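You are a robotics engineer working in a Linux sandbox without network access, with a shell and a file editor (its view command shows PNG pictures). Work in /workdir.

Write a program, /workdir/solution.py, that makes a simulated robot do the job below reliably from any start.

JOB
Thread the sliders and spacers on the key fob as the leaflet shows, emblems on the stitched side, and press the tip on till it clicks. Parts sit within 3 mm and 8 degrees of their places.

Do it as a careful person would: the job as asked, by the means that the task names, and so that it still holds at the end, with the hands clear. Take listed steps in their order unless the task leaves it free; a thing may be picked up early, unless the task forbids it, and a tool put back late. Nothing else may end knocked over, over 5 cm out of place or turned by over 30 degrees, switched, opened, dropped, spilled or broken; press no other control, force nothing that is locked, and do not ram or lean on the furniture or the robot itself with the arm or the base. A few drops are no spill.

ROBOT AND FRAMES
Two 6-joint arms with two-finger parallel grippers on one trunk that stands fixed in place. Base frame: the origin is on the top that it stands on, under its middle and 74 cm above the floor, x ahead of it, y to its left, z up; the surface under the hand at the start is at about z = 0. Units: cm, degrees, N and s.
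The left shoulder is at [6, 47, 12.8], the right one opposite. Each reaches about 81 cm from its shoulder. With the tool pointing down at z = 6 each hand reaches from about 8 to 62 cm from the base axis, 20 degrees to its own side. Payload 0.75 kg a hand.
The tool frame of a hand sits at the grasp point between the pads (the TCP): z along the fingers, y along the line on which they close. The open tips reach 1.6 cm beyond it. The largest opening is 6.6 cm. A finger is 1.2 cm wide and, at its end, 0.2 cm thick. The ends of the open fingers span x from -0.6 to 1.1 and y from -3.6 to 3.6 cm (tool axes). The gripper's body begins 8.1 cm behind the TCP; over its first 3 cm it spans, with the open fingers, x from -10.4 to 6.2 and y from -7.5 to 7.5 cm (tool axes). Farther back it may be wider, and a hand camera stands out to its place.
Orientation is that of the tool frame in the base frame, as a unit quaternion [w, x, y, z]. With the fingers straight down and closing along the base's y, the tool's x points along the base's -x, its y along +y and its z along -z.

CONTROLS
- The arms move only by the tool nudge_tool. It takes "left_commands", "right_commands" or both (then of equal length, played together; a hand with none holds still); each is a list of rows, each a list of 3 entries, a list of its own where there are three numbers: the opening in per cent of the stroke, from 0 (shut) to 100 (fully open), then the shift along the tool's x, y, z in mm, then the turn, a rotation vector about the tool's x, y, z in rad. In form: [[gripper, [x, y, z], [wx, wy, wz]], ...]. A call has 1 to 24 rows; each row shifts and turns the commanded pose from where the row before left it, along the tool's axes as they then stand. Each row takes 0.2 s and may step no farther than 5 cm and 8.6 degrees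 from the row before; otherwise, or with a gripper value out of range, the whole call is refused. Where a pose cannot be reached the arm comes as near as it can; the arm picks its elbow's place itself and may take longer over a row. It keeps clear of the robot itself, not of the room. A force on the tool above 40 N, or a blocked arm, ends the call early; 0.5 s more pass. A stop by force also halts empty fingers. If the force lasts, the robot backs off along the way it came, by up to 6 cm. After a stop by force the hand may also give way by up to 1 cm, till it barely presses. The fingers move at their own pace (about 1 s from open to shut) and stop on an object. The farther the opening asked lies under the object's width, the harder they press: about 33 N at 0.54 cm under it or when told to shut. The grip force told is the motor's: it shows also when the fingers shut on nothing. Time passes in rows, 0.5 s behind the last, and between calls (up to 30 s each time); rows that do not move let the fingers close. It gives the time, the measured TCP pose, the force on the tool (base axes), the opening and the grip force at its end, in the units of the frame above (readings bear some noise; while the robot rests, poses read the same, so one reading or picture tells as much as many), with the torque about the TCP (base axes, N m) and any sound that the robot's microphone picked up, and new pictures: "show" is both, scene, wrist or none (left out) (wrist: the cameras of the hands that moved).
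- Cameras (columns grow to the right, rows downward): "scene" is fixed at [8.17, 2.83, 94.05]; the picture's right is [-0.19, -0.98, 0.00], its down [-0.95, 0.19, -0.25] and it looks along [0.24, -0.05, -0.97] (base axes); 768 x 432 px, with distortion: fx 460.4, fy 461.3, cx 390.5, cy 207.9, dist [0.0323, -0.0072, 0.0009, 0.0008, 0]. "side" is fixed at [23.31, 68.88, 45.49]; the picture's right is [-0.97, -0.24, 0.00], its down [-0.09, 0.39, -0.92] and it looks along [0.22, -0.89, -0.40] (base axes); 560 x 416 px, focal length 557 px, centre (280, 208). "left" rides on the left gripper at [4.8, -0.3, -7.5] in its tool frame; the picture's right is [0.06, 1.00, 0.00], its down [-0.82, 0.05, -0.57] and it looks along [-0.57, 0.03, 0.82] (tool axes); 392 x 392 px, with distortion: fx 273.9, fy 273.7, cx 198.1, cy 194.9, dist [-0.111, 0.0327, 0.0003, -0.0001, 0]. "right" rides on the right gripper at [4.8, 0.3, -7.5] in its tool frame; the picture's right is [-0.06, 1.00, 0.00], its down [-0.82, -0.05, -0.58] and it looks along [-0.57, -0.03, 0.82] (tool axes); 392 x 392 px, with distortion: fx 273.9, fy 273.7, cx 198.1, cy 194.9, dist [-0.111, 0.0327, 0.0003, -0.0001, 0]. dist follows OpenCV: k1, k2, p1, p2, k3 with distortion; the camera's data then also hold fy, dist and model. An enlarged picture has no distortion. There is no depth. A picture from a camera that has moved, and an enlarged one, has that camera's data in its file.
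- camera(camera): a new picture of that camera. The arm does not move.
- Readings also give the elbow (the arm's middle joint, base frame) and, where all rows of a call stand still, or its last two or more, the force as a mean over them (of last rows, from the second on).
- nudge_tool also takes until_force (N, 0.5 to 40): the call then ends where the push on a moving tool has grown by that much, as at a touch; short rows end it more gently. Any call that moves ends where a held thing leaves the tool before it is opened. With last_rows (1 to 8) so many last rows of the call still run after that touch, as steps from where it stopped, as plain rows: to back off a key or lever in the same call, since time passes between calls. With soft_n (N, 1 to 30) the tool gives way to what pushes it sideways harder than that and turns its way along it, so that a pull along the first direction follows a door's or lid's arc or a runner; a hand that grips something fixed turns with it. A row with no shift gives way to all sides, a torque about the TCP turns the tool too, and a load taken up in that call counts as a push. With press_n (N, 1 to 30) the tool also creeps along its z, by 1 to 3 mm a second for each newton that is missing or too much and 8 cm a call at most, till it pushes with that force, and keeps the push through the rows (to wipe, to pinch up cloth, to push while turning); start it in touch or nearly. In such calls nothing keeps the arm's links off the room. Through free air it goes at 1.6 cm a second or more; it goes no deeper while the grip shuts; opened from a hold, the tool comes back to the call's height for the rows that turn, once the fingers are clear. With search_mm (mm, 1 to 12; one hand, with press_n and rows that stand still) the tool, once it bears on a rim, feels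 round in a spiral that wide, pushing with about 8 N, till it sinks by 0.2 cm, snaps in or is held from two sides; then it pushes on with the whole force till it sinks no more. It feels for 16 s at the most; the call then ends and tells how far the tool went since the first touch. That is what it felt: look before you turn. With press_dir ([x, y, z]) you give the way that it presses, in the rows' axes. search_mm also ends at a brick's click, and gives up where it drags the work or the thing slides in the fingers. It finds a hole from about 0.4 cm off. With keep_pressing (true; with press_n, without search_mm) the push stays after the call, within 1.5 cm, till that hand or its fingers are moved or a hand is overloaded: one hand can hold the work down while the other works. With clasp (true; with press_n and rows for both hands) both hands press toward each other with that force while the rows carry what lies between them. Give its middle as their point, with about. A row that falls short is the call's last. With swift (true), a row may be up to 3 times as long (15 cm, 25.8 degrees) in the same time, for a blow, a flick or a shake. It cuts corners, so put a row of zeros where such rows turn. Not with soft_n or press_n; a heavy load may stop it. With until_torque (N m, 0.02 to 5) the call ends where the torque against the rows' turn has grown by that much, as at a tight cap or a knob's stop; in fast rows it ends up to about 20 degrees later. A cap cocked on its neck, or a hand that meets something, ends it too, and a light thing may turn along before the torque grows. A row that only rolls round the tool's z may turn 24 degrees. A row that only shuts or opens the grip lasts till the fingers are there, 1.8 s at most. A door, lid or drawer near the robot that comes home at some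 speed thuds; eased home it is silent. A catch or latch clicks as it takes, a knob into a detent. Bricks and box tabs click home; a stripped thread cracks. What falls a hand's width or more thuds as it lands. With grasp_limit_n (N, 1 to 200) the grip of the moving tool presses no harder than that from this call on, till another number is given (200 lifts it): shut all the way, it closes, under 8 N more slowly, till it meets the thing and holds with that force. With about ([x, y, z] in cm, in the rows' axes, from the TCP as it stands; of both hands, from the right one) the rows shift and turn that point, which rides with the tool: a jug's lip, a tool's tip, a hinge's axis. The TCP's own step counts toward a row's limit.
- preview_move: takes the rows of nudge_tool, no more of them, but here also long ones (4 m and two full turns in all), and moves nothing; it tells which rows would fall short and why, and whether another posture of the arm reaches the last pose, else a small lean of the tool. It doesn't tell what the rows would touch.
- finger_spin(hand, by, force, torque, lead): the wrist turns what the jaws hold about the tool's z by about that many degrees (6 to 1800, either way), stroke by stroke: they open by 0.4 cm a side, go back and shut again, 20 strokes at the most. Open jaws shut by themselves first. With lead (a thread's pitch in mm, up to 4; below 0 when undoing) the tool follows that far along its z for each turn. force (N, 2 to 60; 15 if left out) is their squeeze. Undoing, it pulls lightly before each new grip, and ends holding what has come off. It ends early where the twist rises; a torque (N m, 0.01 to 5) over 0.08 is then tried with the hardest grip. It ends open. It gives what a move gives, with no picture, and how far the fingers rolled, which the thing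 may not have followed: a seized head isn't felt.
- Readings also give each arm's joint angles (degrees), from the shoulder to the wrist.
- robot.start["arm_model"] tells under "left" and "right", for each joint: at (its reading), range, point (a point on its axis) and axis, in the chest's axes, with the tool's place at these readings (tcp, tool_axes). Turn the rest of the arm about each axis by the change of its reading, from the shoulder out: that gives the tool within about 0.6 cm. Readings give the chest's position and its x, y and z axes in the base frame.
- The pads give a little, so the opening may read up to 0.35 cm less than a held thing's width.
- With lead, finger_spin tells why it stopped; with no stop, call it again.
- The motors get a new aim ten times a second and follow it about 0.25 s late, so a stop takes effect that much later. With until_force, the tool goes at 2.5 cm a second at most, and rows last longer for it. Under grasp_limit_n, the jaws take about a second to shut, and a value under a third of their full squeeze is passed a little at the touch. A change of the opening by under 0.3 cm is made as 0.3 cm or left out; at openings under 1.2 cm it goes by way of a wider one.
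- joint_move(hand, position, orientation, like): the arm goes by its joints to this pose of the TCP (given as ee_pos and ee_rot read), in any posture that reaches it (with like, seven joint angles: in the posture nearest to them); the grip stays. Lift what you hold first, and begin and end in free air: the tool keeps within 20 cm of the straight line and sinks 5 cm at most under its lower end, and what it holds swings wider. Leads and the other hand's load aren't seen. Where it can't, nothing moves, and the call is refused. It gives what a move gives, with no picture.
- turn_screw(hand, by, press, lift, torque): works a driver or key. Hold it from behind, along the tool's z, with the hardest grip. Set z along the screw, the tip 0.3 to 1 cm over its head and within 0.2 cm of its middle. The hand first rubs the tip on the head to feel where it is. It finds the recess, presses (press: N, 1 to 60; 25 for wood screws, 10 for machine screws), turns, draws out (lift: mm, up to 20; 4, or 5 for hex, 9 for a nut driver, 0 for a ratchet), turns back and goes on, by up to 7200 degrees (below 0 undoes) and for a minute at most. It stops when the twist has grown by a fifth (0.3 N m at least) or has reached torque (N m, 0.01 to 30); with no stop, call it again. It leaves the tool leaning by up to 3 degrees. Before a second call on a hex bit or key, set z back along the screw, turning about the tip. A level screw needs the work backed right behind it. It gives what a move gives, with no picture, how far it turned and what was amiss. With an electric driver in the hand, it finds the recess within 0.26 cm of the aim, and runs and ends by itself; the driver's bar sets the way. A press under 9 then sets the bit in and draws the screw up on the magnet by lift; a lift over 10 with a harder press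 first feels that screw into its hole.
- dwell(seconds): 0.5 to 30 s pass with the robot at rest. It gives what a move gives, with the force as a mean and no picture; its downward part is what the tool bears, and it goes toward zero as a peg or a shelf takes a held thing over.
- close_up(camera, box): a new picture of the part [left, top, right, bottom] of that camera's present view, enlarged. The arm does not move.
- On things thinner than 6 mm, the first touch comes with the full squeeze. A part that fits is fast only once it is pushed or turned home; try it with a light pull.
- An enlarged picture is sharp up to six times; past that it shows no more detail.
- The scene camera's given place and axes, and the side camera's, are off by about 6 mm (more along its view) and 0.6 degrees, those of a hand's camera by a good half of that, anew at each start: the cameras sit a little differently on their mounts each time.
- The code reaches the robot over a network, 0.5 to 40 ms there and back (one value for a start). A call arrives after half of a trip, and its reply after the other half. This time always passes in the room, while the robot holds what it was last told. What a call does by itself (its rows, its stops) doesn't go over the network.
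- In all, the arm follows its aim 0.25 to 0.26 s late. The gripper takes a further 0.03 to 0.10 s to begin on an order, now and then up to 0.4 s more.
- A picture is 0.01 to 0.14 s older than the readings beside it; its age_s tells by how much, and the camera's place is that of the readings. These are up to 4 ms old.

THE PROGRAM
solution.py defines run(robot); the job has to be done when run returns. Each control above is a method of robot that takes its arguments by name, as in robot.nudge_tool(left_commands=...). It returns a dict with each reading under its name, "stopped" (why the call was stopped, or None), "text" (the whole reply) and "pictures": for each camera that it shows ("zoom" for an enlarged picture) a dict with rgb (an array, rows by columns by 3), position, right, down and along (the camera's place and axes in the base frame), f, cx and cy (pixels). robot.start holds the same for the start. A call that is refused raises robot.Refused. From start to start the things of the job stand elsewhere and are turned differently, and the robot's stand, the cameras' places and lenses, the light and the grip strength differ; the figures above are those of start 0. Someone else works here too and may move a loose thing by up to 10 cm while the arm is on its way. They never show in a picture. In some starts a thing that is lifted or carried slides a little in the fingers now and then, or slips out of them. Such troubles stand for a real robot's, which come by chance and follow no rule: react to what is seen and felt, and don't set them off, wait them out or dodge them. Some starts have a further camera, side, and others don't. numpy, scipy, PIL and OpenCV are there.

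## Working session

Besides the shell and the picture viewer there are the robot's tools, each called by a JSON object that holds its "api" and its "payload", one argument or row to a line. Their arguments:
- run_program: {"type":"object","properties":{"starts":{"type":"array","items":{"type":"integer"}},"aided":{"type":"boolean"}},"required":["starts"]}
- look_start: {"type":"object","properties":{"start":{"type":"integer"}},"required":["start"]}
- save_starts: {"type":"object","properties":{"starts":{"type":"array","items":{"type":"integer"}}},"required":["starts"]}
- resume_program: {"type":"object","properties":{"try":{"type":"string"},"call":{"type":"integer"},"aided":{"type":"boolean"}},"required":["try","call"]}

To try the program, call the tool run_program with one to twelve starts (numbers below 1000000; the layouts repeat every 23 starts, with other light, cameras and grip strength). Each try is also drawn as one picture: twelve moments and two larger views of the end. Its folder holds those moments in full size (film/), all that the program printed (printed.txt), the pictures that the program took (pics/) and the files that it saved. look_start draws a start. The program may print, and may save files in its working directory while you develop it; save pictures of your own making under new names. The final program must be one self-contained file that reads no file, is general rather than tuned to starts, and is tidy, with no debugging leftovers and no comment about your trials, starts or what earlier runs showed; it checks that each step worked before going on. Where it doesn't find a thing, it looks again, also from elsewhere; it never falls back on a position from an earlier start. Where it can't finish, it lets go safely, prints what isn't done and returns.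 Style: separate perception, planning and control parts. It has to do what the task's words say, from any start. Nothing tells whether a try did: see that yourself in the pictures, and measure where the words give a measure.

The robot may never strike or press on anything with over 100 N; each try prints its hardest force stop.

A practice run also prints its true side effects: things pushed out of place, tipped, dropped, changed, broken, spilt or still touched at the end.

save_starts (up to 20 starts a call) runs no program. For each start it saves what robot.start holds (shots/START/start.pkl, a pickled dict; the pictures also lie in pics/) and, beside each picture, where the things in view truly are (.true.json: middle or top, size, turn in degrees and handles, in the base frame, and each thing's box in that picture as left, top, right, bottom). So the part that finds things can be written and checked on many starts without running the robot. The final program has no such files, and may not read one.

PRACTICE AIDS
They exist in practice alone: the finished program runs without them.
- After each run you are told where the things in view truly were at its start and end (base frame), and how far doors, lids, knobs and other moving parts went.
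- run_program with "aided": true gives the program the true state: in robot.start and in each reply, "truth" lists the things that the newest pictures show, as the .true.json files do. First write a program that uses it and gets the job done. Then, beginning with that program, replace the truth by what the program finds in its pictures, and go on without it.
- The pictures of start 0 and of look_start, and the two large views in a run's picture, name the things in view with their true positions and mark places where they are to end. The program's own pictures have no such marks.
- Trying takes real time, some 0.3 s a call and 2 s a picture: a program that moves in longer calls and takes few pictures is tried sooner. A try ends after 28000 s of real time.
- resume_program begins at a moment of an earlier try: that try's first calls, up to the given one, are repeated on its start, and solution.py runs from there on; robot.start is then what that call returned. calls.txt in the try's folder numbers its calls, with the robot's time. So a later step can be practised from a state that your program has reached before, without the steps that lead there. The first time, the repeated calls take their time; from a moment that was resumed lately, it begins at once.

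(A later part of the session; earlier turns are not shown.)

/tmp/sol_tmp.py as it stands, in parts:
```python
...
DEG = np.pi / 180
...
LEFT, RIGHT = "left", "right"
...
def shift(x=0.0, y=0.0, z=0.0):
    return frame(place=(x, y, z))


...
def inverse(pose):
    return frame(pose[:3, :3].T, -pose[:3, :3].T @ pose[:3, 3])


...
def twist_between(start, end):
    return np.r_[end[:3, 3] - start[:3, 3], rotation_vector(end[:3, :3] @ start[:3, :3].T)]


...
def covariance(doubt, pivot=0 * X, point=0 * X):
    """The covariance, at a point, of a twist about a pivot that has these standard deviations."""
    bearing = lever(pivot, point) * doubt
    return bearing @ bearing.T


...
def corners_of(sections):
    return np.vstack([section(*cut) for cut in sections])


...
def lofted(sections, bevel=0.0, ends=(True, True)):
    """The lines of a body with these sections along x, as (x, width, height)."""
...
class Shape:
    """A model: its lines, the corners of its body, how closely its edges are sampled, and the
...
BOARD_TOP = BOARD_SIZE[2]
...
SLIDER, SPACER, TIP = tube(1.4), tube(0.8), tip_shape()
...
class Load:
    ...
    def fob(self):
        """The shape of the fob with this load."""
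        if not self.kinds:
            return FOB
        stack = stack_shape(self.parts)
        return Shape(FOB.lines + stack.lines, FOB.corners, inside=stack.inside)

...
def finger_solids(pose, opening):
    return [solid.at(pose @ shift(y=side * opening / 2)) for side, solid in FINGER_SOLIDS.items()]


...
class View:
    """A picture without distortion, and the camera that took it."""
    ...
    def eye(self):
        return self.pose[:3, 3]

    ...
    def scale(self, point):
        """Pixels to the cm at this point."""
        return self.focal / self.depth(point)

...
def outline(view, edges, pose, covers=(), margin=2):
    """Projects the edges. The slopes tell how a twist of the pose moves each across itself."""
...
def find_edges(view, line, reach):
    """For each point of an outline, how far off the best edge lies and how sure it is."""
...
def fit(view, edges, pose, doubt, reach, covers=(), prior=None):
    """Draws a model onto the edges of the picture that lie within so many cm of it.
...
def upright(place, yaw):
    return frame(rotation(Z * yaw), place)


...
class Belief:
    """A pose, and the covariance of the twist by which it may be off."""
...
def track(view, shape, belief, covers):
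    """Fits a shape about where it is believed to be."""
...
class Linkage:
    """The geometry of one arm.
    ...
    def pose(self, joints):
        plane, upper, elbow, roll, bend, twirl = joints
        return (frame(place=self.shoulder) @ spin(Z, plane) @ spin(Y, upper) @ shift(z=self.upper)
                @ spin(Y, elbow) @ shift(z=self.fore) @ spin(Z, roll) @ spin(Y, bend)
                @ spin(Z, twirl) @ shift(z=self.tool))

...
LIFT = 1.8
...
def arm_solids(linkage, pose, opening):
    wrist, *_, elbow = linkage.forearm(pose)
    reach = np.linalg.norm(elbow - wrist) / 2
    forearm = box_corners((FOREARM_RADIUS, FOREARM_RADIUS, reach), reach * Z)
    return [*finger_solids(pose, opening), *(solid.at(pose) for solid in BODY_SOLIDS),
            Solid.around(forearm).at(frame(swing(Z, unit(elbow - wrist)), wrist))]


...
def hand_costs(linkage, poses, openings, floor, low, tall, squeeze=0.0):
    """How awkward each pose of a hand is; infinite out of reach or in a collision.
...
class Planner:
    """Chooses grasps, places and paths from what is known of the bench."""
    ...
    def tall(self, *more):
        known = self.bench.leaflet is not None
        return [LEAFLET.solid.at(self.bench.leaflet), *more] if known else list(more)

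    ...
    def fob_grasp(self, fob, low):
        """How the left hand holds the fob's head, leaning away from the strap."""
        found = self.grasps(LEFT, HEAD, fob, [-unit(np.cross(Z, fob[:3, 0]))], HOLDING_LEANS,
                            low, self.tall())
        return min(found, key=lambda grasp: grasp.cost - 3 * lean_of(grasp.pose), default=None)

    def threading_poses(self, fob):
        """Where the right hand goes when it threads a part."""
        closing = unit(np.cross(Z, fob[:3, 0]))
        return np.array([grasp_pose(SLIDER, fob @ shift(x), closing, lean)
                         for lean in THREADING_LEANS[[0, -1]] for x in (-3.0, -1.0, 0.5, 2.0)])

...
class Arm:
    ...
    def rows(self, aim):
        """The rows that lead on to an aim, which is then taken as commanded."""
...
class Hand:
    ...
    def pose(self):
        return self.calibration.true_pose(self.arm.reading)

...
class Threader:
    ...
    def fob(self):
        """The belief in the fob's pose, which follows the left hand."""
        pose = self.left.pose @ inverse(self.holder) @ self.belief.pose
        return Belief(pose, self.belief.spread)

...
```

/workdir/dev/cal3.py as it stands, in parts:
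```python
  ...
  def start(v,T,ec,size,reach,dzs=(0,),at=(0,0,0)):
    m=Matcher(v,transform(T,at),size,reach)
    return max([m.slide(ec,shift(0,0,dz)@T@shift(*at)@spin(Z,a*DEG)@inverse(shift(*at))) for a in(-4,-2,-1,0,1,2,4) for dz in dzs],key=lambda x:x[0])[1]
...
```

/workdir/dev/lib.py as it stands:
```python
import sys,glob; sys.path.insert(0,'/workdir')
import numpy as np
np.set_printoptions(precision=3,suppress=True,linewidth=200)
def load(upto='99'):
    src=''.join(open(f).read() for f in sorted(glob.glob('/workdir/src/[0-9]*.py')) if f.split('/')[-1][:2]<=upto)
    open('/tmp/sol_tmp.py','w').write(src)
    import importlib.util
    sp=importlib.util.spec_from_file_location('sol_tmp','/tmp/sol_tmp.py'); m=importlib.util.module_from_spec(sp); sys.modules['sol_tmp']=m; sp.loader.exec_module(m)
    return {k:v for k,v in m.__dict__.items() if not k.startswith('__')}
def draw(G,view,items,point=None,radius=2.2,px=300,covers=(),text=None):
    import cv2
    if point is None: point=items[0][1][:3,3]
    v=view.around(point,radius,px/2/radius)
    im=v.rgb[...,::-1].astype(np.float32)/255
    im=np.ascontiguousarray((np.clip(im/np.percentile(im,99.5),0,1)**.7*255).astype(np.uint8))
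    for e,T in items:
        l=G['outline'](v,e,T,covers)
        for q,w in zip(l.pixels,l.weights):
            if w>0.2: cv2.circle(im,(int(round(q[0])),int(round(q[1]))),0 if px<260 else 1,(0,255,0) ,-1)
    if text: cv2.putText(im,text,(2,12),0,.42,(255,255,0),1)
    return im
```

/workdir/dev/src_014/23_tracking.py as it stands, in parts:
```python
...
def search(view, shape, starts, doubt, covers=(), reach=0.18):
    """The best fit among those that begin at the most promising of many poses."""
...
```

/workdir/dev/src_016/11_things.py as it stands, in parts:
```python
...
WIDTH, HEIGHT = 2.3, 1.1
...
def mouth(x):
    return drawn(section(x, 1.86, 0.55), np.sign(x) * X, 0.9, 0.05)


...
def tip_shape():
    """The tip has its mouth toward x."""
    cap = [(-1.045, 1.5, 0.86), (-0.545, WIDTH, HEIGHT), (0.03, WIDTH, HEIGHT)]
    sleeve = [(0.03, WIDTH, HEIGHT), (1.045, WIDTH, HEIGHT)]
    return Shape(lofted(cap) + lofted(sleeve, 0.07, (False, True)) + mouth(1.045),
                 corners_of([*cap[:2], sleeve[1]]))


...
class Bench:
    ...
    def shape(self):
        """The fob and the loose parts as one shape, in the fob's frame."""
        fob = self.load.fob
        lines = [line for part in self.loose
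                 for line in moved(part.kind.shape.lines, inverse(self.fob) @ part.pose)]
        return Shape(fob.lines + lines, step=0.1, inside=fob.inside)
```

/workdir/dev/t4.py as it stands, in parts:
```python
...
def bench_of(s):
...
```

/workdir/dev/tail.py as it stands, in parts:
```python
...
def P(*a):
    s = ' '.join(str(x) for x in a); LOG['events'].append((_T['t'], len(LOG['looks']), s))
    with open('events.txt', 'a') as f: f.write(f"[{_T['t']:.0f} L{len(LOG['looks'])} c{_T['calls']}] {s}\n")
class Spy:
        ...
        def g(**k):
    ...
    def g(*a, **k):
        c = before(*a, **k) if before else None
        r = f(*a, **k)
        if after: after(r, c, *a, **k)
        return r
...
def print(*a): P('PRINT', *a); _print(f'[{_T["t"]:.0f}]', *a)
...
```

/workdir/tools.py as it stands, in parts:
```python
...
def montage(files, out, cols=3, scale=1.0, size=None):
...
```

View /workdir/v/a.png

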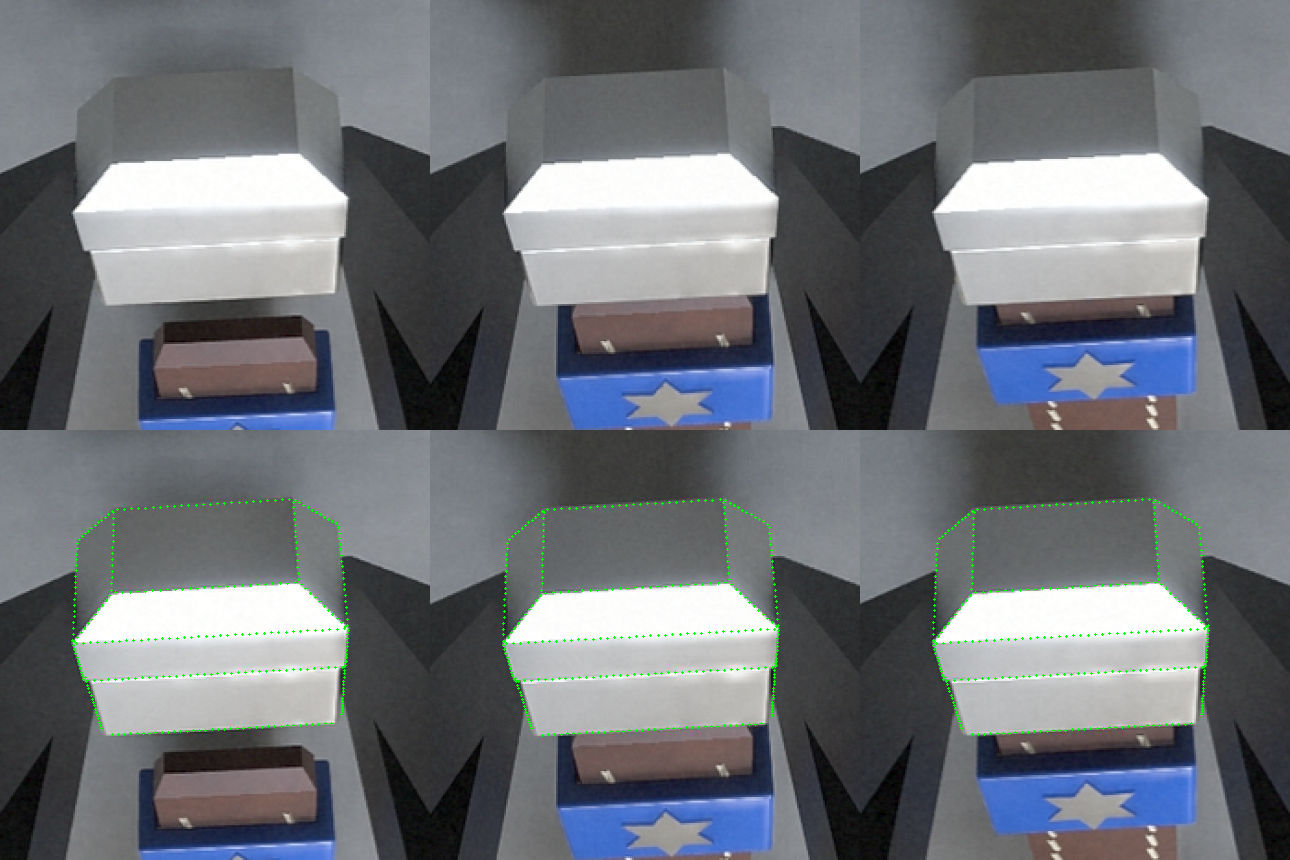

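```bash
cd /workdir && for r in 016_start1 016_start10; do echo $r; awk '/TAKE.*silver/{f=1} f' runs/$r/events.txt | grep -B3 "BACK OFF" | grep -v track | grep -E "ADV 0.75|LOOK|ADV 0.15" | cut -c1-150; done; python3 - <<'E'
import json,glob
for f in glob.glob('/workdir/shots/1/pics/*scene*.true.json'):
    for t in json.load(open(f)) if isinstance(json.load(open(f)),list) else json.load(open(f)).get('things',[]):
        if any(w in str(t)[:60] for w in('tip','fob','blue')): print(t)
E
```

```text
016_start1
[179 L32 c160]   LOOK [-0.24  0.29  0.1 ] [ 0.   0.2 -0.2] F [-8.  6. -1.] Fl [-0.  0. -1.] fob z 5.02 tilt [0.2 0.1] sd [0.02 0.08 0.05]
[191 L36 c172]   LOOK [0.22 0.03 0.04] [-0.   0.6 -1.9] F [-11.   7.   1.] Fl [ 2. -0.  0.] fob z 4.87 tilt [ 0.7 -0.1] sd [0.02 0.09 0.05]
[202 L40 c184]   LOOK [0.18 0.03 0.07] [-0.4  0.4 -1.3] F [-12.   8.   1.] Fl [ 3. -1. -1.] fob z 4.65 tilt [ 1.8 -0.1] sd [0.02 0.09 0.05]
[211 L43 c193]   LOOK [-0.24  0.16 -0.07] [-0.4 -0.   0.1] F [-8.  7.  0.] Fl [-1.  0. -0.] fob z 4.48 tilt [ 2.3 -0.3] sd [0.01 0.08 0.04]
[222 L47 c205]   LOOK [-0.1   0.15 -0.13] [ 0.1  1.1 -1.3] F [-14.   7.   1.] Fl [ 4. -2. -1.] fob z 4.37 tilt [ 2.8 -0.4] sd [0.02 0.08 0.04]
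[234 L51 c217]   LOOK [-0.15 -0.24 -0.01] [-0.9  0.2 -1.5] F [-13.   7.   1.] Fl [ 4. -1. -1.] fob z 4.32 tilt [ 3.1 -0.3] sd [0.02 0.09 0.04]
[237 L52 c219]   LOOK [-2.76 -0.69 -0.05] [-0.7 -0.1 -0.8] F [ 9. -9. -4.] Fl [ 1. -0. -1.] fob z 4.35 tilt [ 3.  -0.3] sd [0.02 0.12 0.05]
016_start10
{'name': 'slider key fob', 'centre': [32.7, 3.7, 2.0], 'size': [1.1, 3.3, 17.8], 'yaw': 90.0, 'tilt': 90, 'foot_top_z': [1.4, 2.5], 'box': [347, 209, 420, 246]}
{'name': 'blue slider', 'centre': [36.8, -13.2, 2.0], 'size': [1.4, 2.3, 1.1], 'yaw': 38.0, 'tilt': 0, 'foot_top_z': [1.4, 2.5], 'box': [454, 238, 465, 242]}
{'name': 'silver strap tip', 'centre': [29.2, -14.9, 2.0], 'size': [1.1, 2.3, 2.1], 'yaw': -90.0, 'tilt': 90, 'foot_top_z': [1.4, 2.5], 'box': [445, 272, 458, 282]}
{'name': 'key fob board', 'centre': [35.7, 2.2, 0.7], 'size': [60.0, 28.0, 1.4], 'yaw': -90.0, 'tilt': 0, 'foot_top_z': [0.0, 1.4], 'box': [247, 106, 542, 333]}
{'name': 'key fob leaflet', 'centre': [65.8, -2.3, 13.3], 'size': [42.0, 19.3, 26.5], 'yaw': -93.0, 'tilt': 0, 'foot_top_z': [0.0, 26.5], 'box': [369, -8, 602, 187]}
```

```bash
cd /workdir && cat > dev/z2.py <<'E'
import sys,glob,pickle; sys.path.insert(0,'/workdir/dev')
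from lib import *; from tools import montage
G=load(); globals().update(G)
out=[]
for f in sorted(glob.glob('/workdir/runs/*/log.pkl')):
    try: L=pickle.load(open(f,'rb'))
    except Exception as e: continue
    if 'events' not in L: continue
    for t,n,s in L['events']:
        if 'sight silver' in s:
            l=L['looks'][n-1]; v=View(*l['view'])
            p=[q[1] for q in l['bench']['loose'] if q[0]=='silver tip']
            if not p: continue
            cov=finger_solids(v.pose@inverse(l['mount']),l['op'])
            r=track(v,TIP,Belief(p[0],covariance([.4,.4,.3,.05,.05,.1])),cov)
            print(f.split('/')[-2],n,s[:70],round(r.share,2),round(v.scale(r.pose[:3,3])))
            if r.share>.6: out.append((l['view'],r.pose,cov and (v.pose@inverse(l['mount']),l['op'])))
pickle.dump(out,open('/tmp/tips.pkl','wb'))
ims=[draw(G,View(*v),[],p[:3,3],1.8,320) for v,p,_ in out[-8:]]
montage(ims,'/workdir/v/a.png',4)
E
OMP_NUM_THREADS=1 python3 dev/z2.py
```

```text
014_start1 168    sight silver tip merit 10.0 share 0.76 [-0.12 -0.34  0.11] [ 0.4  0 0.77 51
014_start1 191    sight silver tip merit 10.0 share 0.75 [-0.11 -0.24  0.07] [ 0.4  0 0.75 50
014_start8 172    sight silver tip merit 2.5 share 0.52 [-0.08 -0.99  0.42] [-67.8  7 0.82 52
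014_start8 173    sight silver tip merit -2.1 share 0.43 [ 0.01 -1.08 -0.35] [ -1.4 - 0.33 49
014_start8 176    sight silver tip merit 2.0 share 0.47 [-0.04 -0.45  0.05] [-1.2 -0. 0.84 54
016_start1 29    sight silver tip merit 9.2 share 0.75 [ 0.   -0.05  0.1 ] [ 0.9  0. 0.75 50
017_start1 14    sight silver tip merit 9.4 share 0.75 [ 0.21 -0.07  0.13] [ 0.8  0. 0.76 50
```

View /workdir/v/a.png

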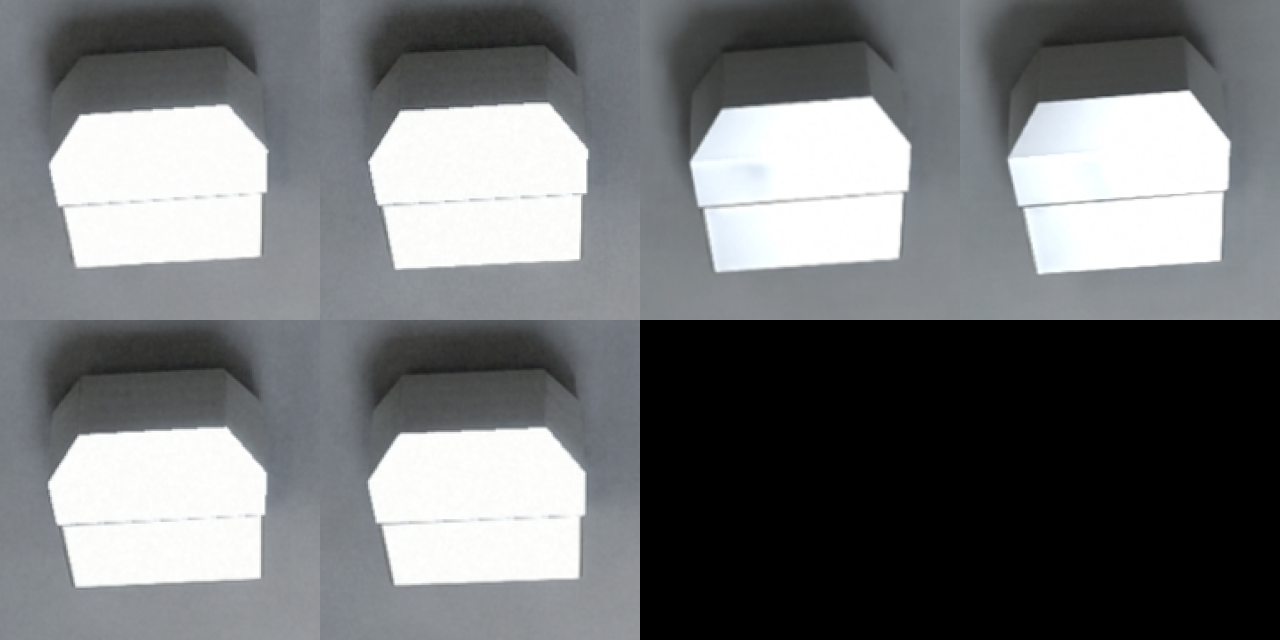

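```bash
cd /workdir && cat > dev/z3.py <<'E'
import sys,glob,pickle; sys.path.insert(0,'/workdir/dev')
from lib import *; from tools import montage; from show import log
G=load(); globals().update(G)
D=[(View(*v),p,finger_solids(*c)) for v,p,c in pickle.load(open('/tmp/tips.pkl','rb'))]
for run,idx in (('017_start1',(15,17,21)),('016_start1',(30,34,39))):
    L=log(run)['looks']
    for i in idx:
        l=L[i-1]; v=View(*l['view']); v.pose=l['mount']; D.append((v,l['fits'][0][0],finger_solids(np.eye(4),l['op'])))
def mk(p):
    ew,eh,x1,x2,cw,ch,sw,sh,x3=p
    cap=[(-1.045,ew,eh),(x1,cw,ch),(x2,cw,ch)]; sl=[(x2,sw,sh),(x3,sw,sh)]
    return Shape(lofted(cap)+lofted(sl,0.07,(False,True)),corners_of([*cap[:2],sl[1]]))
p=np.array([1.5,.86,-.545,.03,2.3,1.1,2.3,1.1,1.045]); p0=p.copy()
poses=[d[1] for d in D]
for it in range(6):
    S=mk(p); rows=[];rhs=[];sh=[]
    for k,(v,_,cov) in enumerate(D):
        r=fit(v,S.fine,poses[k],np.repeat([.3,.05],3),.06,cov); poses[k]=r.pose; sh.append(r.share)
        line=outline(v,S.fine,r.pose,cov); off,sure=find_edges(v,line,3.0)
        J=np.zeros((len(off),len(p)+6*len(D))); J[:,len(p)+6*k:len(p)+6*k+6]=line.slopes
        for j in range(len(p)):
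            q=p.copy(); q[j]+=1e-3; l2=outline(v,mk(q).fine,r.pose,cov)
            from scipy.spatial import cKDTree
            _,ii=cKDTree(np.c_[l2.pixels,20*l2.normals]).query(np.c_[line.pixels,20*line.normals])
            J[:,j]=np.clip(((l2.pixels[ii]-line.pixels)*line.normals).sum(1)/1e-3,-80,80)
        w=np.sqrt(line.weights*sure/(1+(off/1.2)**2)); rows.append(J*w[:,None]); rhs.append(off*w)
    A=np.vstack(rows); b=np.concatenate(rhs)
    W=np.r_[np.full(len(p),30.),np.full(6*len(D),1.)]; W[4]=1e4
    x=np.linalg.lstsq(np.vstack([A,np.diag(W)]),np.r_[b,W[:len(p)]*(p0-p),np.zeros(6*len(D))],rcond=None)[0]
    print(p,np.round(sh,2)); p=p+x[:len(p)]
for d,q in zip(D,poses): print(twist_between(d[1],q))
montage([draw(G,D[k][0],[(mk(p).fine,poses[k])],None,1.6,420,D[k][2]) for k in (0,2,6)],'/workdir/v/a.png',3)
E
OMP_NUM_THREADS=1 python3 dev/z3.py
```

```text
[ 1.5    0.86  -0.545  0.03   2.3    1.1    2.3    1.1    1.045] [0.77 0.75 0.81 0.84 0.75 0.76 0.87 0.83 0.84 0.89 0.85 0.83]
[ 1.5    0.899 -0.546  0.013  2.3    1.116  2.286  1.056  1.062] [0.77 0.76 0.84 0.86 0.76 0.76 0.87 0.84 0.86 0.9  0.86 0.84]
[ 1.499  0.903 -0.544  0.014  2.3    1.116  2.262  1.059  1.062] [0.8  0.78 0.85 0.87 0.79 0.78 0.88 0.85 0.86 0.91 0.86 0.85]
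[ 1.5    0.908 -0.544  0.012  2.3    1.119  2.235  1.069  1.05 ] [0.79 0.78 0.85 0.87 0.79 0.78 0.88 0.85 0.86 0.9  0.86 0.85]
[ 1.5    0.908 -0.544  0.011  2.3    1.121  2.228  1.071  1.048] [0.8  0.78 0.85 0.87 0.79 0.78 0.88 0.85 0.86 0.91 0.86 0.85]
[ 1.5    0.908 -0.544  0.011  2.3    1.121  2.227  1.071  1.047] [0.8  0.78 0.85 0.87 0.78 0.79 0.88 0.85 0.86 0.91 0.87 0.85]
[ 0.009  0.029 -0.02   0.02  -0.008 -0.012]
[ 0.01   0.027 -0.018  0.02  -0.008 -0.012]
[ 0.013  0.026 -0.015  0.022 -0.014 -0.013]
[ 0.007  0.007  0.006  0.017 -0.008 -0.008]
[ 0.013  0.041 -0.031  0.022 -0.01  -0.012]
[ 0.012  0.038 -0.028  0.021 -0.011 -0.009]
[-0.025 -0.009  0.034  0.01  -0.02   0.007]
[-0.02  -0.008  0.026  0.009 -0.018  0.007]
[-0.019 -0.007  0.024  0.008 -0.018  0.005]
[-0.022 -0.006  0.029  0.008 -0.019  0.005]
[-0.013 -0.006  0.014  0.009 -0.018  0.006]
[-0.02  -0.005  0.027  0.006 -0.019  0.004]
```

View /workdir/v/a.png

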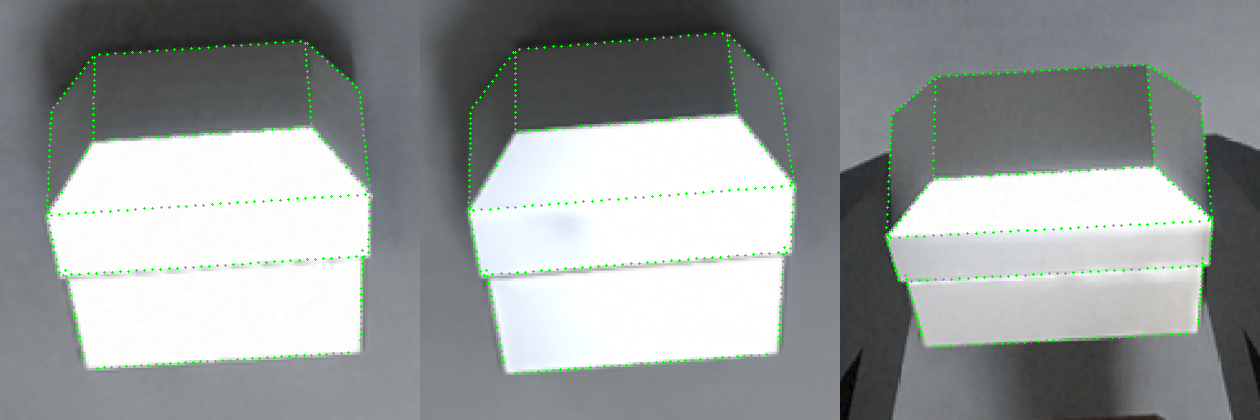

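```bash
cd /workdir && python3 - <<'E'
def sub(f,a,b,n=1):
    s=open(f).read(); assert s.count(a)>=1,(f,a); open(f,'w').write(s.replace(a,b) if n==0 else s.replace(a,b,n))
f='src/11_things.py'
sub(f,'''    cap = [(-1.045, 1.5, 0.86), (-0.545, WIDTH, HEIGHT), (0.03, WIDTH, HEIGHT)]
    sleeve = [(0.03, WIDTH, HEIGHT), (1.045, WIDTH, HEIGHT)]
    return Shape(lofted(cap) + lofted(sleeve, 0.07, (False, True)) + mouth(1.045),''','''    cap = [(-1.06, 1.52, 0.92), (-0.55, 2.33, 1.135), (0.01, 2.33, 1.135)]
    sleeve = [(0.01, 2.26, 1.085), (1.06, 2.26, 1.085)]
    return Shape(lofted(cap) + lofted(sleeve, 0.07, (False, True)) + mouth(1.06),''')
E
cat > dev/z4.py <<'E'
import json,glob,cv2,numpy as np,sys
sys.path.insert(0,'/workdir'); from tools import montage
ims=[]
for s in range(23):
    best=None
    for f in glob.glob(f'/workdir/shots/{s}/pics/*.true.json'):
        T=json.load(open(f)); T=T if isinstance(T,list) else T['things']
        for t in T:
            if t['name']=='slider key fob':
                im=cv2.imread(f.replace('.true.json','.png')); l,tp,r,b=t['box']
                l,tp=max(l,0),max(tp,0); c=im[tp:b,l:r]
                if c.size and 'side' not in f and (best is None or c.shape[0]*c.shape[1]>best.shape[0]*best.shape[1]): best=c
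    k=min(320/best.shape[1],150/best.shape[0]); c=cv2.resize(best,None,fx=k,fy=k,interpolation=cv2.INTER_CUBIC)
    o=np.zeros((150,320,3),np.uint8); o[:c.shape[0],:c.shape[1]]=(np.clip(c/np.percentile(c,99),0,1)**.8*255)[:150,:320]; cv2.putText(o,str(s),(2,14),0,.5,(0,255,255)); ims.append(o)
montage(ims,'/workdir/v/a.png',4)
E
python3 dev/z4.py
```

```text
Traceback (most recent call last):
  File "/workdir/dev/z4.py", line 10, in <module>
    im=cv2.imread(f.replace('.true.json','.png')); l,tp,r,b=t['box']
                                                            ~^^^^^^^
KeyError: 'box'
```

View /workdir/v/a.png

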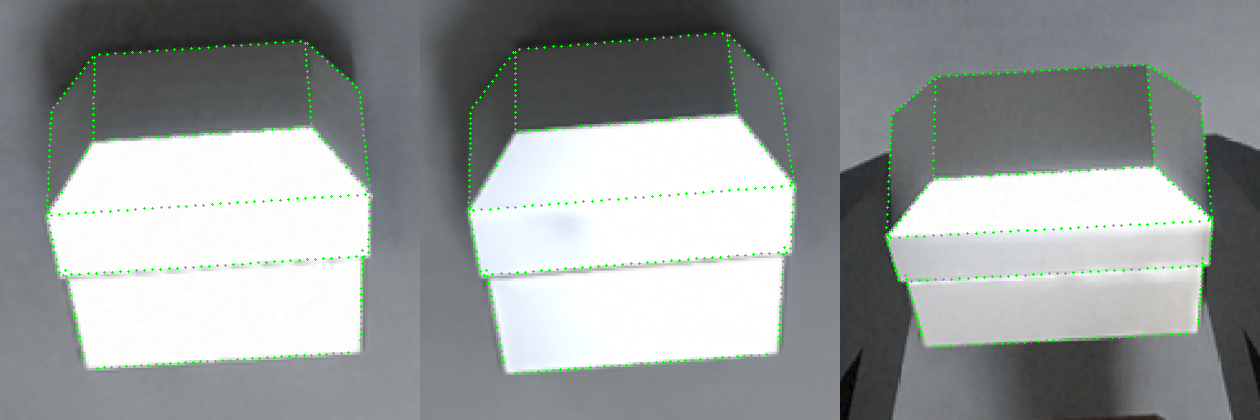

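```bash
cd /workdir && sed -i "s/if t\['name'\]=='slider key fob':/if t['name']=='slider key fob' and 'box' in t:/; s/^    k=min(320/    if best is None: continue\n    k=min(320/" dev/z4.py && python3 dev/z4.py
```

```text
(no output)
```

View /workdir/v/a.png

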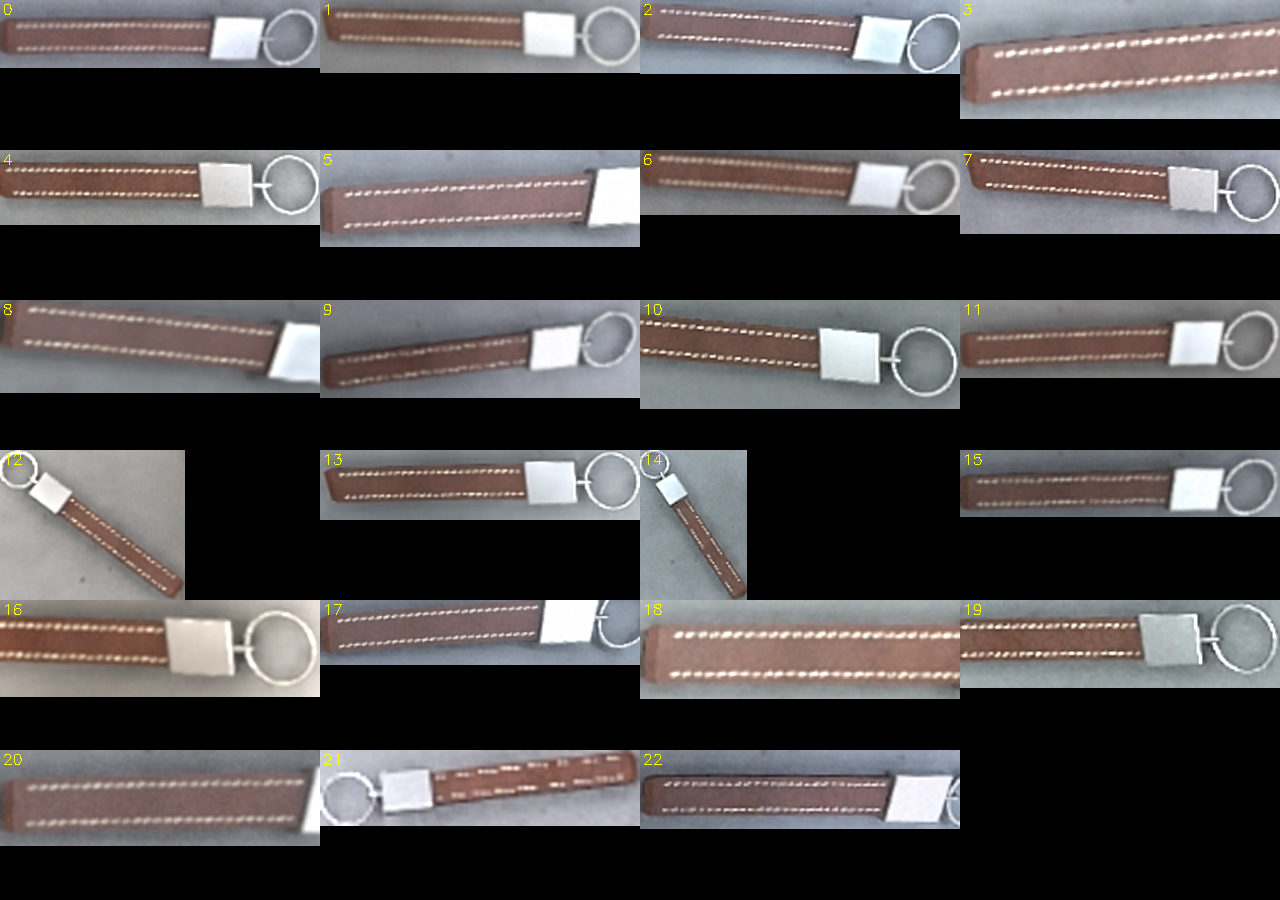

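```bash
cd /workdir && for f in runs/*/events.txt; do n=$(grep -c "  fob \[" $f); if [ $n -gt 1 ]; then echo $f; grep -E "  fob \[|PRINT Look|STOPPED" $f | cut -c1-120 | head -8; fi; done 2>/dev/null | head -70; cat dev/t4.py | head -60
```

```text
runs/014_start1/events.txt
[10 L2 c19]   fob [31.94 -4.03  1.98] 90.0 board [34.96  3.35  0.7 ]
[257 L42 c205] PRINT Looking again, as the blue slider does not go on the strap.
[279 L42 c230]   fob [32.43 -3.83  1.97] 90.7 board [34.97  3.36  0.7 ]
[411 L73 c333] PRINT Looking again, as the brass spacer does not go on the strap.
[433 L73 c358]   fob [32.95 -3.53  1.94] 91.5 board [34.98  3.37  0.7 ]
[523 L96 c423] PRINT Looking again, as the brass spacer does not go on the strap.
[544 L96 c448]   fob [33.19 -3.72  1.99] 92.2 board [34.99  3.38  0.7 ]
[981 L188 c779] PRINT Looking again, as the silver tip does not go on the strap.
runs/014_start3/events.txt
[10 L2 c20]   fob [33.74 -5.87  1.98] 89.8 board [36.76  1.53  0.7 ]
[83 L10 c72] PRINT Looking again, as the brass spacer is not where it was.
[88 L10 c87]   fob [33.74 -5.87  1.99] 89.7 board [36.76  1.53  0.7 ]
[318 L49 c269] PRINT Looking again, as the blue slider does not go on the strap.
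[342 L49 c296]   fob [34.66 -5.65  1.99] 90.3 board [36.77  1.53  0.7 ]
[441 L72 c369] PRINT Looking again, as the blue slider does not go on the strap.
[466 L72 c397]   fob [34.97 -5.62  1.98] 90.5 board [36.77  1.53  0.7 ]
[535 L82 c442] STOPPED stopped in row 1 (right hand): the force on the tool passed its limit at 58 N (the readings are f
runs/014_start7/events.txt
[9 L2 c18]   fob [31.88 -5.06  1.99] 89.0 board [35.02  2.29  0.7 ]
[208 L26 c158] STOPPED stopped in row 1 (right hand): the force on the tool passed its limit at 40 N (the readings are f
[208 L26 c158] PRINT Looking again, as the right arm was stopped: stopped in row 1 (right hand): the force on the tool p
[237 L26 c185]   fob [32.61 -3.88  1.99] 85.6 board [35.05  2.31  0.7 ]
[290 L31 c216] STOPPED stopped in row 1 (right hand): the force on the tool passed its limit at 40 N (the readings are f
[290 L31 c216] PRINT Looking again, as the right arm was stopped: stopped in row 1 (right hand): the force on the tool p
[317 L31 c242]   fob [33.47 -2.99  1.98] 85.9 board [35.05  2.31  0.7 ]
[351 L33 c258] STOPPED stopped in row 2 (right hand): the force on the tool passed its limit at 46 N (the readings are f
runs/014_start8/events.txt
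[10 L2 c23]   fob [32.14 -1.29  1.98] 88.4 board [35.34  6.05  0.7 ]
[234 L31 c183] STOPPED stopped in row 7 (right hand): the force on the tool passed its limit at 40 N (the readings are f
[234 L31 c183] PRINT Looking again, as the right arm was stopped: stopped in row 7 (right hand): the force on the tool p
[262 L31 c215]   fob [32.34 -0.58  1.97] 87.4 board [35.53  6.06  0.65]
[314 L37 c248] STOPPED stopped in row 1 (right hand): the force on the tool passed its limit at 40 N (the readings are f
[314 L37 c248] PRINT Looking again, as the right arm was stopped: stopped in row 1 (right hand): the force on the tool p
[340 L37 c277]   fob [33.08 -0.23  1.98] 88.2 board [35.54  6.06  0.65]
[513 L73 c417] PRINT Looking again, as the brass spacer does not go on the strap.
from lib import *
G=load('40'); globals().update(G)
import pickle,json,time,kin
def bench_of(s):
    tr=json.load(open(f'shots/{s}/pics/000_scene.true.json'))['things']; b=Bench(); K={k.name.split()[0]:k for k in LEAFLET_ORDER}
    for t in tr:
        n=t['name']
        if 'board' in n: b.board=upright(t['centre'],(t['yaw']+90)*DEG)
        elif 'leaflet' in n: b.leaflet=upright(np.r_[t['centre'][:2],0],(t['yaw']+90)*DEG)@shift(-9.65)
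        elif 'slider key' in n: b.fob=upright(np.r_[t['centre'][:2],1.95],t['yaw']*DEG)@shift(-8.9)
        elif 'duster' not in n and n.split()[0] in K:
            k=K[n.split()[0]]; h=np.ptp(t['foot_top_z']); T=upright(t['centre'],t['yaw']*DEG)
            if k is SILVER: T=T@spin(Z,np.pi)
            elif t['tilt']>80: T=T@(spin(X,np.pi/2) if h>2 else spin(Y,np.pi/2))
            elif t['tilt']>5: T=T@spin(X,t['tilt']*DEG)
            T[2,3]+=t['foot_top_z'][0]-transform(T,k.shape.corners)[:,2].min()
            b.loose.append(Part(k,T))
    return b
if __name__=='__main__':
  st=pickle.load(open('shots/0/start.pkl','rb')); L={h:Linkage(st,h) for h in (LEFT,RIGHT)}
  for h in L: print(L[h].joints(kin.pose(st,h))/DEG, st[h+'_joint angles'],gap(L[h].pose(L[h].joints(kin.pose(st,h))),kin.pose(st,h)))
  for s in [int(a) for a in sys.argv[1:]] or range(23):
    b=bench_of(s); P=Planner(L,b); t0=time.time(); hold=P.holding_solids(); g=P.fob_grasp(b.fob,P.obstacles(BOARD_TOP,fob=False)); out=[]
    tc=hand_costs(L[RIGHT],P.threading_poses(b.fob),3.3,BOARD_TOP,[],P.tall(*hold))
    for it in range(30):
        todo=[p for p in b.loose if p in P.in_the_lane(b.fob) or not P.threading_grasp(p,hold)]
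        if not todo: break
        m=P.move(todo[0])
        if m is None: out.append('NONE '+todo[0].kind.name+str(todo[0].place)); b.loose.remove(todo[0]); continue
        out.append(f"{m.part.kind.name[:3]}:{m.grasp.hand[0]}{lean_of(m.grasp.pose)/DEG:.0f}>{lean_of(m.release)/DEG:.0f}({m.grasp.cost:.1f},{m.cost:.1f})"); m.part.pose=m.rest
    print(s,len(b.loose),'by',round(b.board[1,3]),'hold',g and round(g.cost,1),'thr',tc.max().round(1),' '.join(out),round(time.time()-t0,1))
```

```bash
cd /workdir && for f in runs/*/events.txt; do if grep -q "fob is not\|does not find the fob" $f; then echo $f; grep -E "  fob \[|PRINT Look" $f | cut -c1-120 | head -5; fi; done; cat > dev/t6.py <<'E'
import sys; sys.path.insert(0,'/workdir/dev')
from t4 import *
st=pickle.load(open('shots/0/start.pkl','rb')); L={h:Linkage(st,h) for h in (LEFT,RIGHT)}
b=bench_of(1); b.loose=[]; P=Planner(L,b)
print([np.round(bench_of(s).fob[:2,3]).tolist() for s in range(23)])
print([round(bench_of(s).leaflet[0,3]) for s in range(23)])
b.leaflet[0,3]=min(bench_of(s).leaflet[0,3] for s in range(23))
for yaw in (60,90,120):
  print('yaw',yaw,' y nose ->',list(range(-28,17,4)))
  for x in range(21,47,3):
    row=[]
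    for y in range(-28,17,4):
        b.fob=upright((x,y+8.9,1.95),yaw*DEG)@shift(-8.9); g=P.fob_grasp(b.fob,[])
        if g is None: row.append('  L '); continue
        tc=hand_costs(L[RIGHT],shift(z=LIFT)@P.threading_poses(b.fob),3.3,BOARD_TOP,[],P.tall(*arm_solids(L[LEFT],shift(z=LIFT)@g.pose,2.2)))
        row.append('%4.1f'%(tc.max()+g.cost))
    print(x,' '.join(row))
E
OMP_NUM_THREADS=1 python3 dev/t6.py
```

```text
runs/009_start7/events.txt
[11 L2 c18]   fob [31.88 -5.06  1.99] 89.0 board [35.02  2.29  0.7 ]
runs/013_start7/events.txt
[10 L2 c18]   fob [31.88 -5.06  1.98] 89.0 board [35.02  2.29  0.7 ]
[[32.0, -16.0], [33.0, -5.0], [32.0, -6.0], [32.0, -6.0], [32.0, -5.0], [32.0, -16.0], [31.0, 0.0], [31.0, -5.0], [32.0, -3.0], [33.0, -2.0], [31.0, -9.0], [32.0, -11.0], [32.0, -6.0], [32.0, -6.0], [32.0, -1.0], [32.0, -16.0], [31.0, -8.0], [31.0, -6.0], [32.0, -14.0], [32.0, 2.0], [31.0, 0.0], [30.0, 3.0], [33.0, 5.0]]
[55, 56, 56, 56, 56, 57, 57, 57, 53, 54, 56, 56, 55, 56, 56, 56, 56, 56, 53, 56, 58, 56, 56]
yaw 60  y nose -> [-28, -24, -20, -16, -12, -8, -4, 0, 4, 8, 12, 16]
21  inf  inf  inf  inf  1.8  1.3  0.9  0.5  0.2  0.0  0.0  inf
24  inf  inf  inf  inf  inf  2.0  1.4  0.8  0.4  0.1  0.2  inf
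27   L   inf  inf  inf  inf  inf  1.9  1.1  0.5  0.1  0.6  inf
30   L   inf  inf  inf  inf  inf  inf  1.4  0.6  0.2  1.7  inf
33   L    L   inf  inf  inf  inf  inf  1.4  0.7  0.1  inf  inf
36   L    L   inf  inf  inf  inf  inf  1.3  0.6  0.1  inf  inf
39   L    L    L   2.1  inf  inf  1.6  1.0  0.4  1.1  inf  inf
42   L    L    L    L   3.3  2.8  2.5  2.2  2.0  inf  inf  inf
45   L    L    L    L    L    L    L    L    L   inf  inf  inf
yaw 90  y nose -> [-28, -24, -20, -16, -12, -8, -4, 0, 4, 8, 12, 16]
21  1.3  1.9  2.1  2.3  2.6  1.5  1.1  0.7  0.5  0.5  2.5  inf
24  0.4  0.4  2.0  2.1  2.2  0.6  0.4  0.2  0.1  0.1  0.5  inf
27  0.0  0.1  0.2  0.3  0.3  0.2  0.1  0.0  0.0  0.0  1.0  inf
30  0.0  0.0  0.0  0.1  0.0  0.0  0.0  0.0  0.0  0.0  inf  inf
33  0.0  0.0  0.0  0.0  0.0  0.0  0.0  0.0  0.0  0.2  inf  inf
36  0.1  0.0  0.0  0.0  0.0  0.0  0.0  0.0  0.0  1.7  inf  inf
39  1.4  0.0  0.0  0.0  0.0  0.0  0.0  0.0  0.1  inf  inf  inf
42   L   0.1  0.0  0.0  0.0  0.0  0.0  0.0  2.0  inf  inf  inf
45   L   2.7  0.0  0.0  0.0  0.0  0.0  0.5  inf  inf  inf  inf
yaw 120  y nose -> [-28, -24, -20, -16, -12, -8, -4, 0, 4, 8, 12, 16]
21  0.0  0.3  2.0  2.4  3.0  3.7   L    L    L    L    L    L 
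24  0.0  1.9  2.1  2.5  3.3   L    L    L    L    L    L    L 
27  0.1  1.9  2.1  2.6  3.4   L    L    L    L    L    L   inf
30  0.1  1.9  2.1  2.6  3.4   L    L    L    L    L   inf  inf
33  0.0  1.9  2.0  2.4  3.2  inf   L    L    L    L   inf  inf
36  0.0  1.9  2.0  2.3  2.9  3.6   L    L    L   inf  inf  inf
39  0.0  0.9  inf  inf  inf  inf  3.7  inf  inf  inf  inf  inf
42  0.4  inf  inf  inf  inf  inf  inf  inf  inf  inf  inf  inf
45  inf  inf  inf  inf  inf  inf  inf  inf  inf  inf  inf  inf
```

```bash
cd /workdir && python3 - <<'E'
import glob,re,collections
D=collections.defaultdict(list)
for f in sorted(glob.glob('runs/*/events.txt')):
    k=None
    for l in open(f):
        m=re.search(r'sight (\w+) \w+ merit (\S+) share (\S+)',l)
        if m: k=m.group(1); D[k+' share'].append(float(m.group(3)))
        m=re.search(r'emblem (\S+)',l)
        if m and k: D[k+' emblem'].append(float(m.group(1)))
for k in sorted(D): print(k,sorted(D[k]))
E
```

```text
blue emblem [0.31, 0.47, 0.55, 0.58, 0.59, 0.59, 0.59, 0.59, 0.59, 0.59, 0.59, 0.59, 0.59, 0.59, 0.6, 0.6, 0.6, 0.6, 0.6]
blue share [0.41, 0.86, 0.87, 0.87, 0.88, 0.88, 0.9, 0.9, 0.91, 0.91, 0.91, 0.91, 0.92, 0.93, 0.94, 0.96, 0.96, 0.96, 0.97, 0.97]
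brass share [0.21, 0.29, 0.9, 0.91, 0.91, 0.92, 0.93, 0.93, 0.94, 0.94, 0.95, 0.95, 0.96, 0.96, 0.96, 0.96, 0.96, 0.97, 0.97, 0.97, 0.97, 0.97, 0.97, 0.97, 0.97, 0.98, 0.98, 0.98, 0.98, 0.98, 0.98, 0.98, 0.98, 0.98, 0.98, 0.98, 0.98, 0.98, 0.98, 0.98, 0.98, 0.98, 0.99, 0.99, 0.99, 0.99, 0.99, 0.99, 0.99]
green emblem [0.54, 0.57, 0.58, 0.58, 0.58, 0.59, 0.59, 0.59, 0.59, 0.59, 0.59, 0.59, 0.59, 0.6, 0.6, 0.6]
green share [0.88, 0.88, 0.88, 0.92, 0.94, 0.94, 0.94, 0.96, 0.97, 0.98, 0.98, 0.98, 0.98, 0.98, 0.98, 0.98]
red emblem [0.54, 0.57, 0.57, 0.57, 0.57, 0.57, 0.58, 0.58, 0.58, 0.58, 0.58, 0.58, 0.59, 0.59]
red share [0.89, 0.9, 0.92, 0.97, 0.98, 0.98, 0.98, 0.98, 0.98, 0.98, 0.99, 0.99, 0.99, 0.99]
silver share [0.43, 0.47, 0.52, 0.75, 0.75, 0.75, 0.76]
white emblem [0.04, 0.09, 0.16, 0.25, 0.26, 0.26, 0.52, 0.53, 0.58, 0.58, 0.58, 0.59, 0.59]
white share [0.9, 0.91, 0.93, 0.93, 0.96, 0.98, 0.98, 0.99, 0.99, 0.99, 1.0, 1.0, 1.0]
yellow emblem [0.57, 0.57, 0.58, 0.58, 0.58, 0.58, 0.59, 0.59, 0.59, 0.59, 0.59, 0.59, 0.59, 0.59, 0.59]
yellow share [0.32, 0.93, 0.96, 0.98, 0.98, 0.99, 0.99, 0.99, 0.99, 0.99, 0.99, 0.99, 0.99, 0.99, 0.99, 0.99]
```

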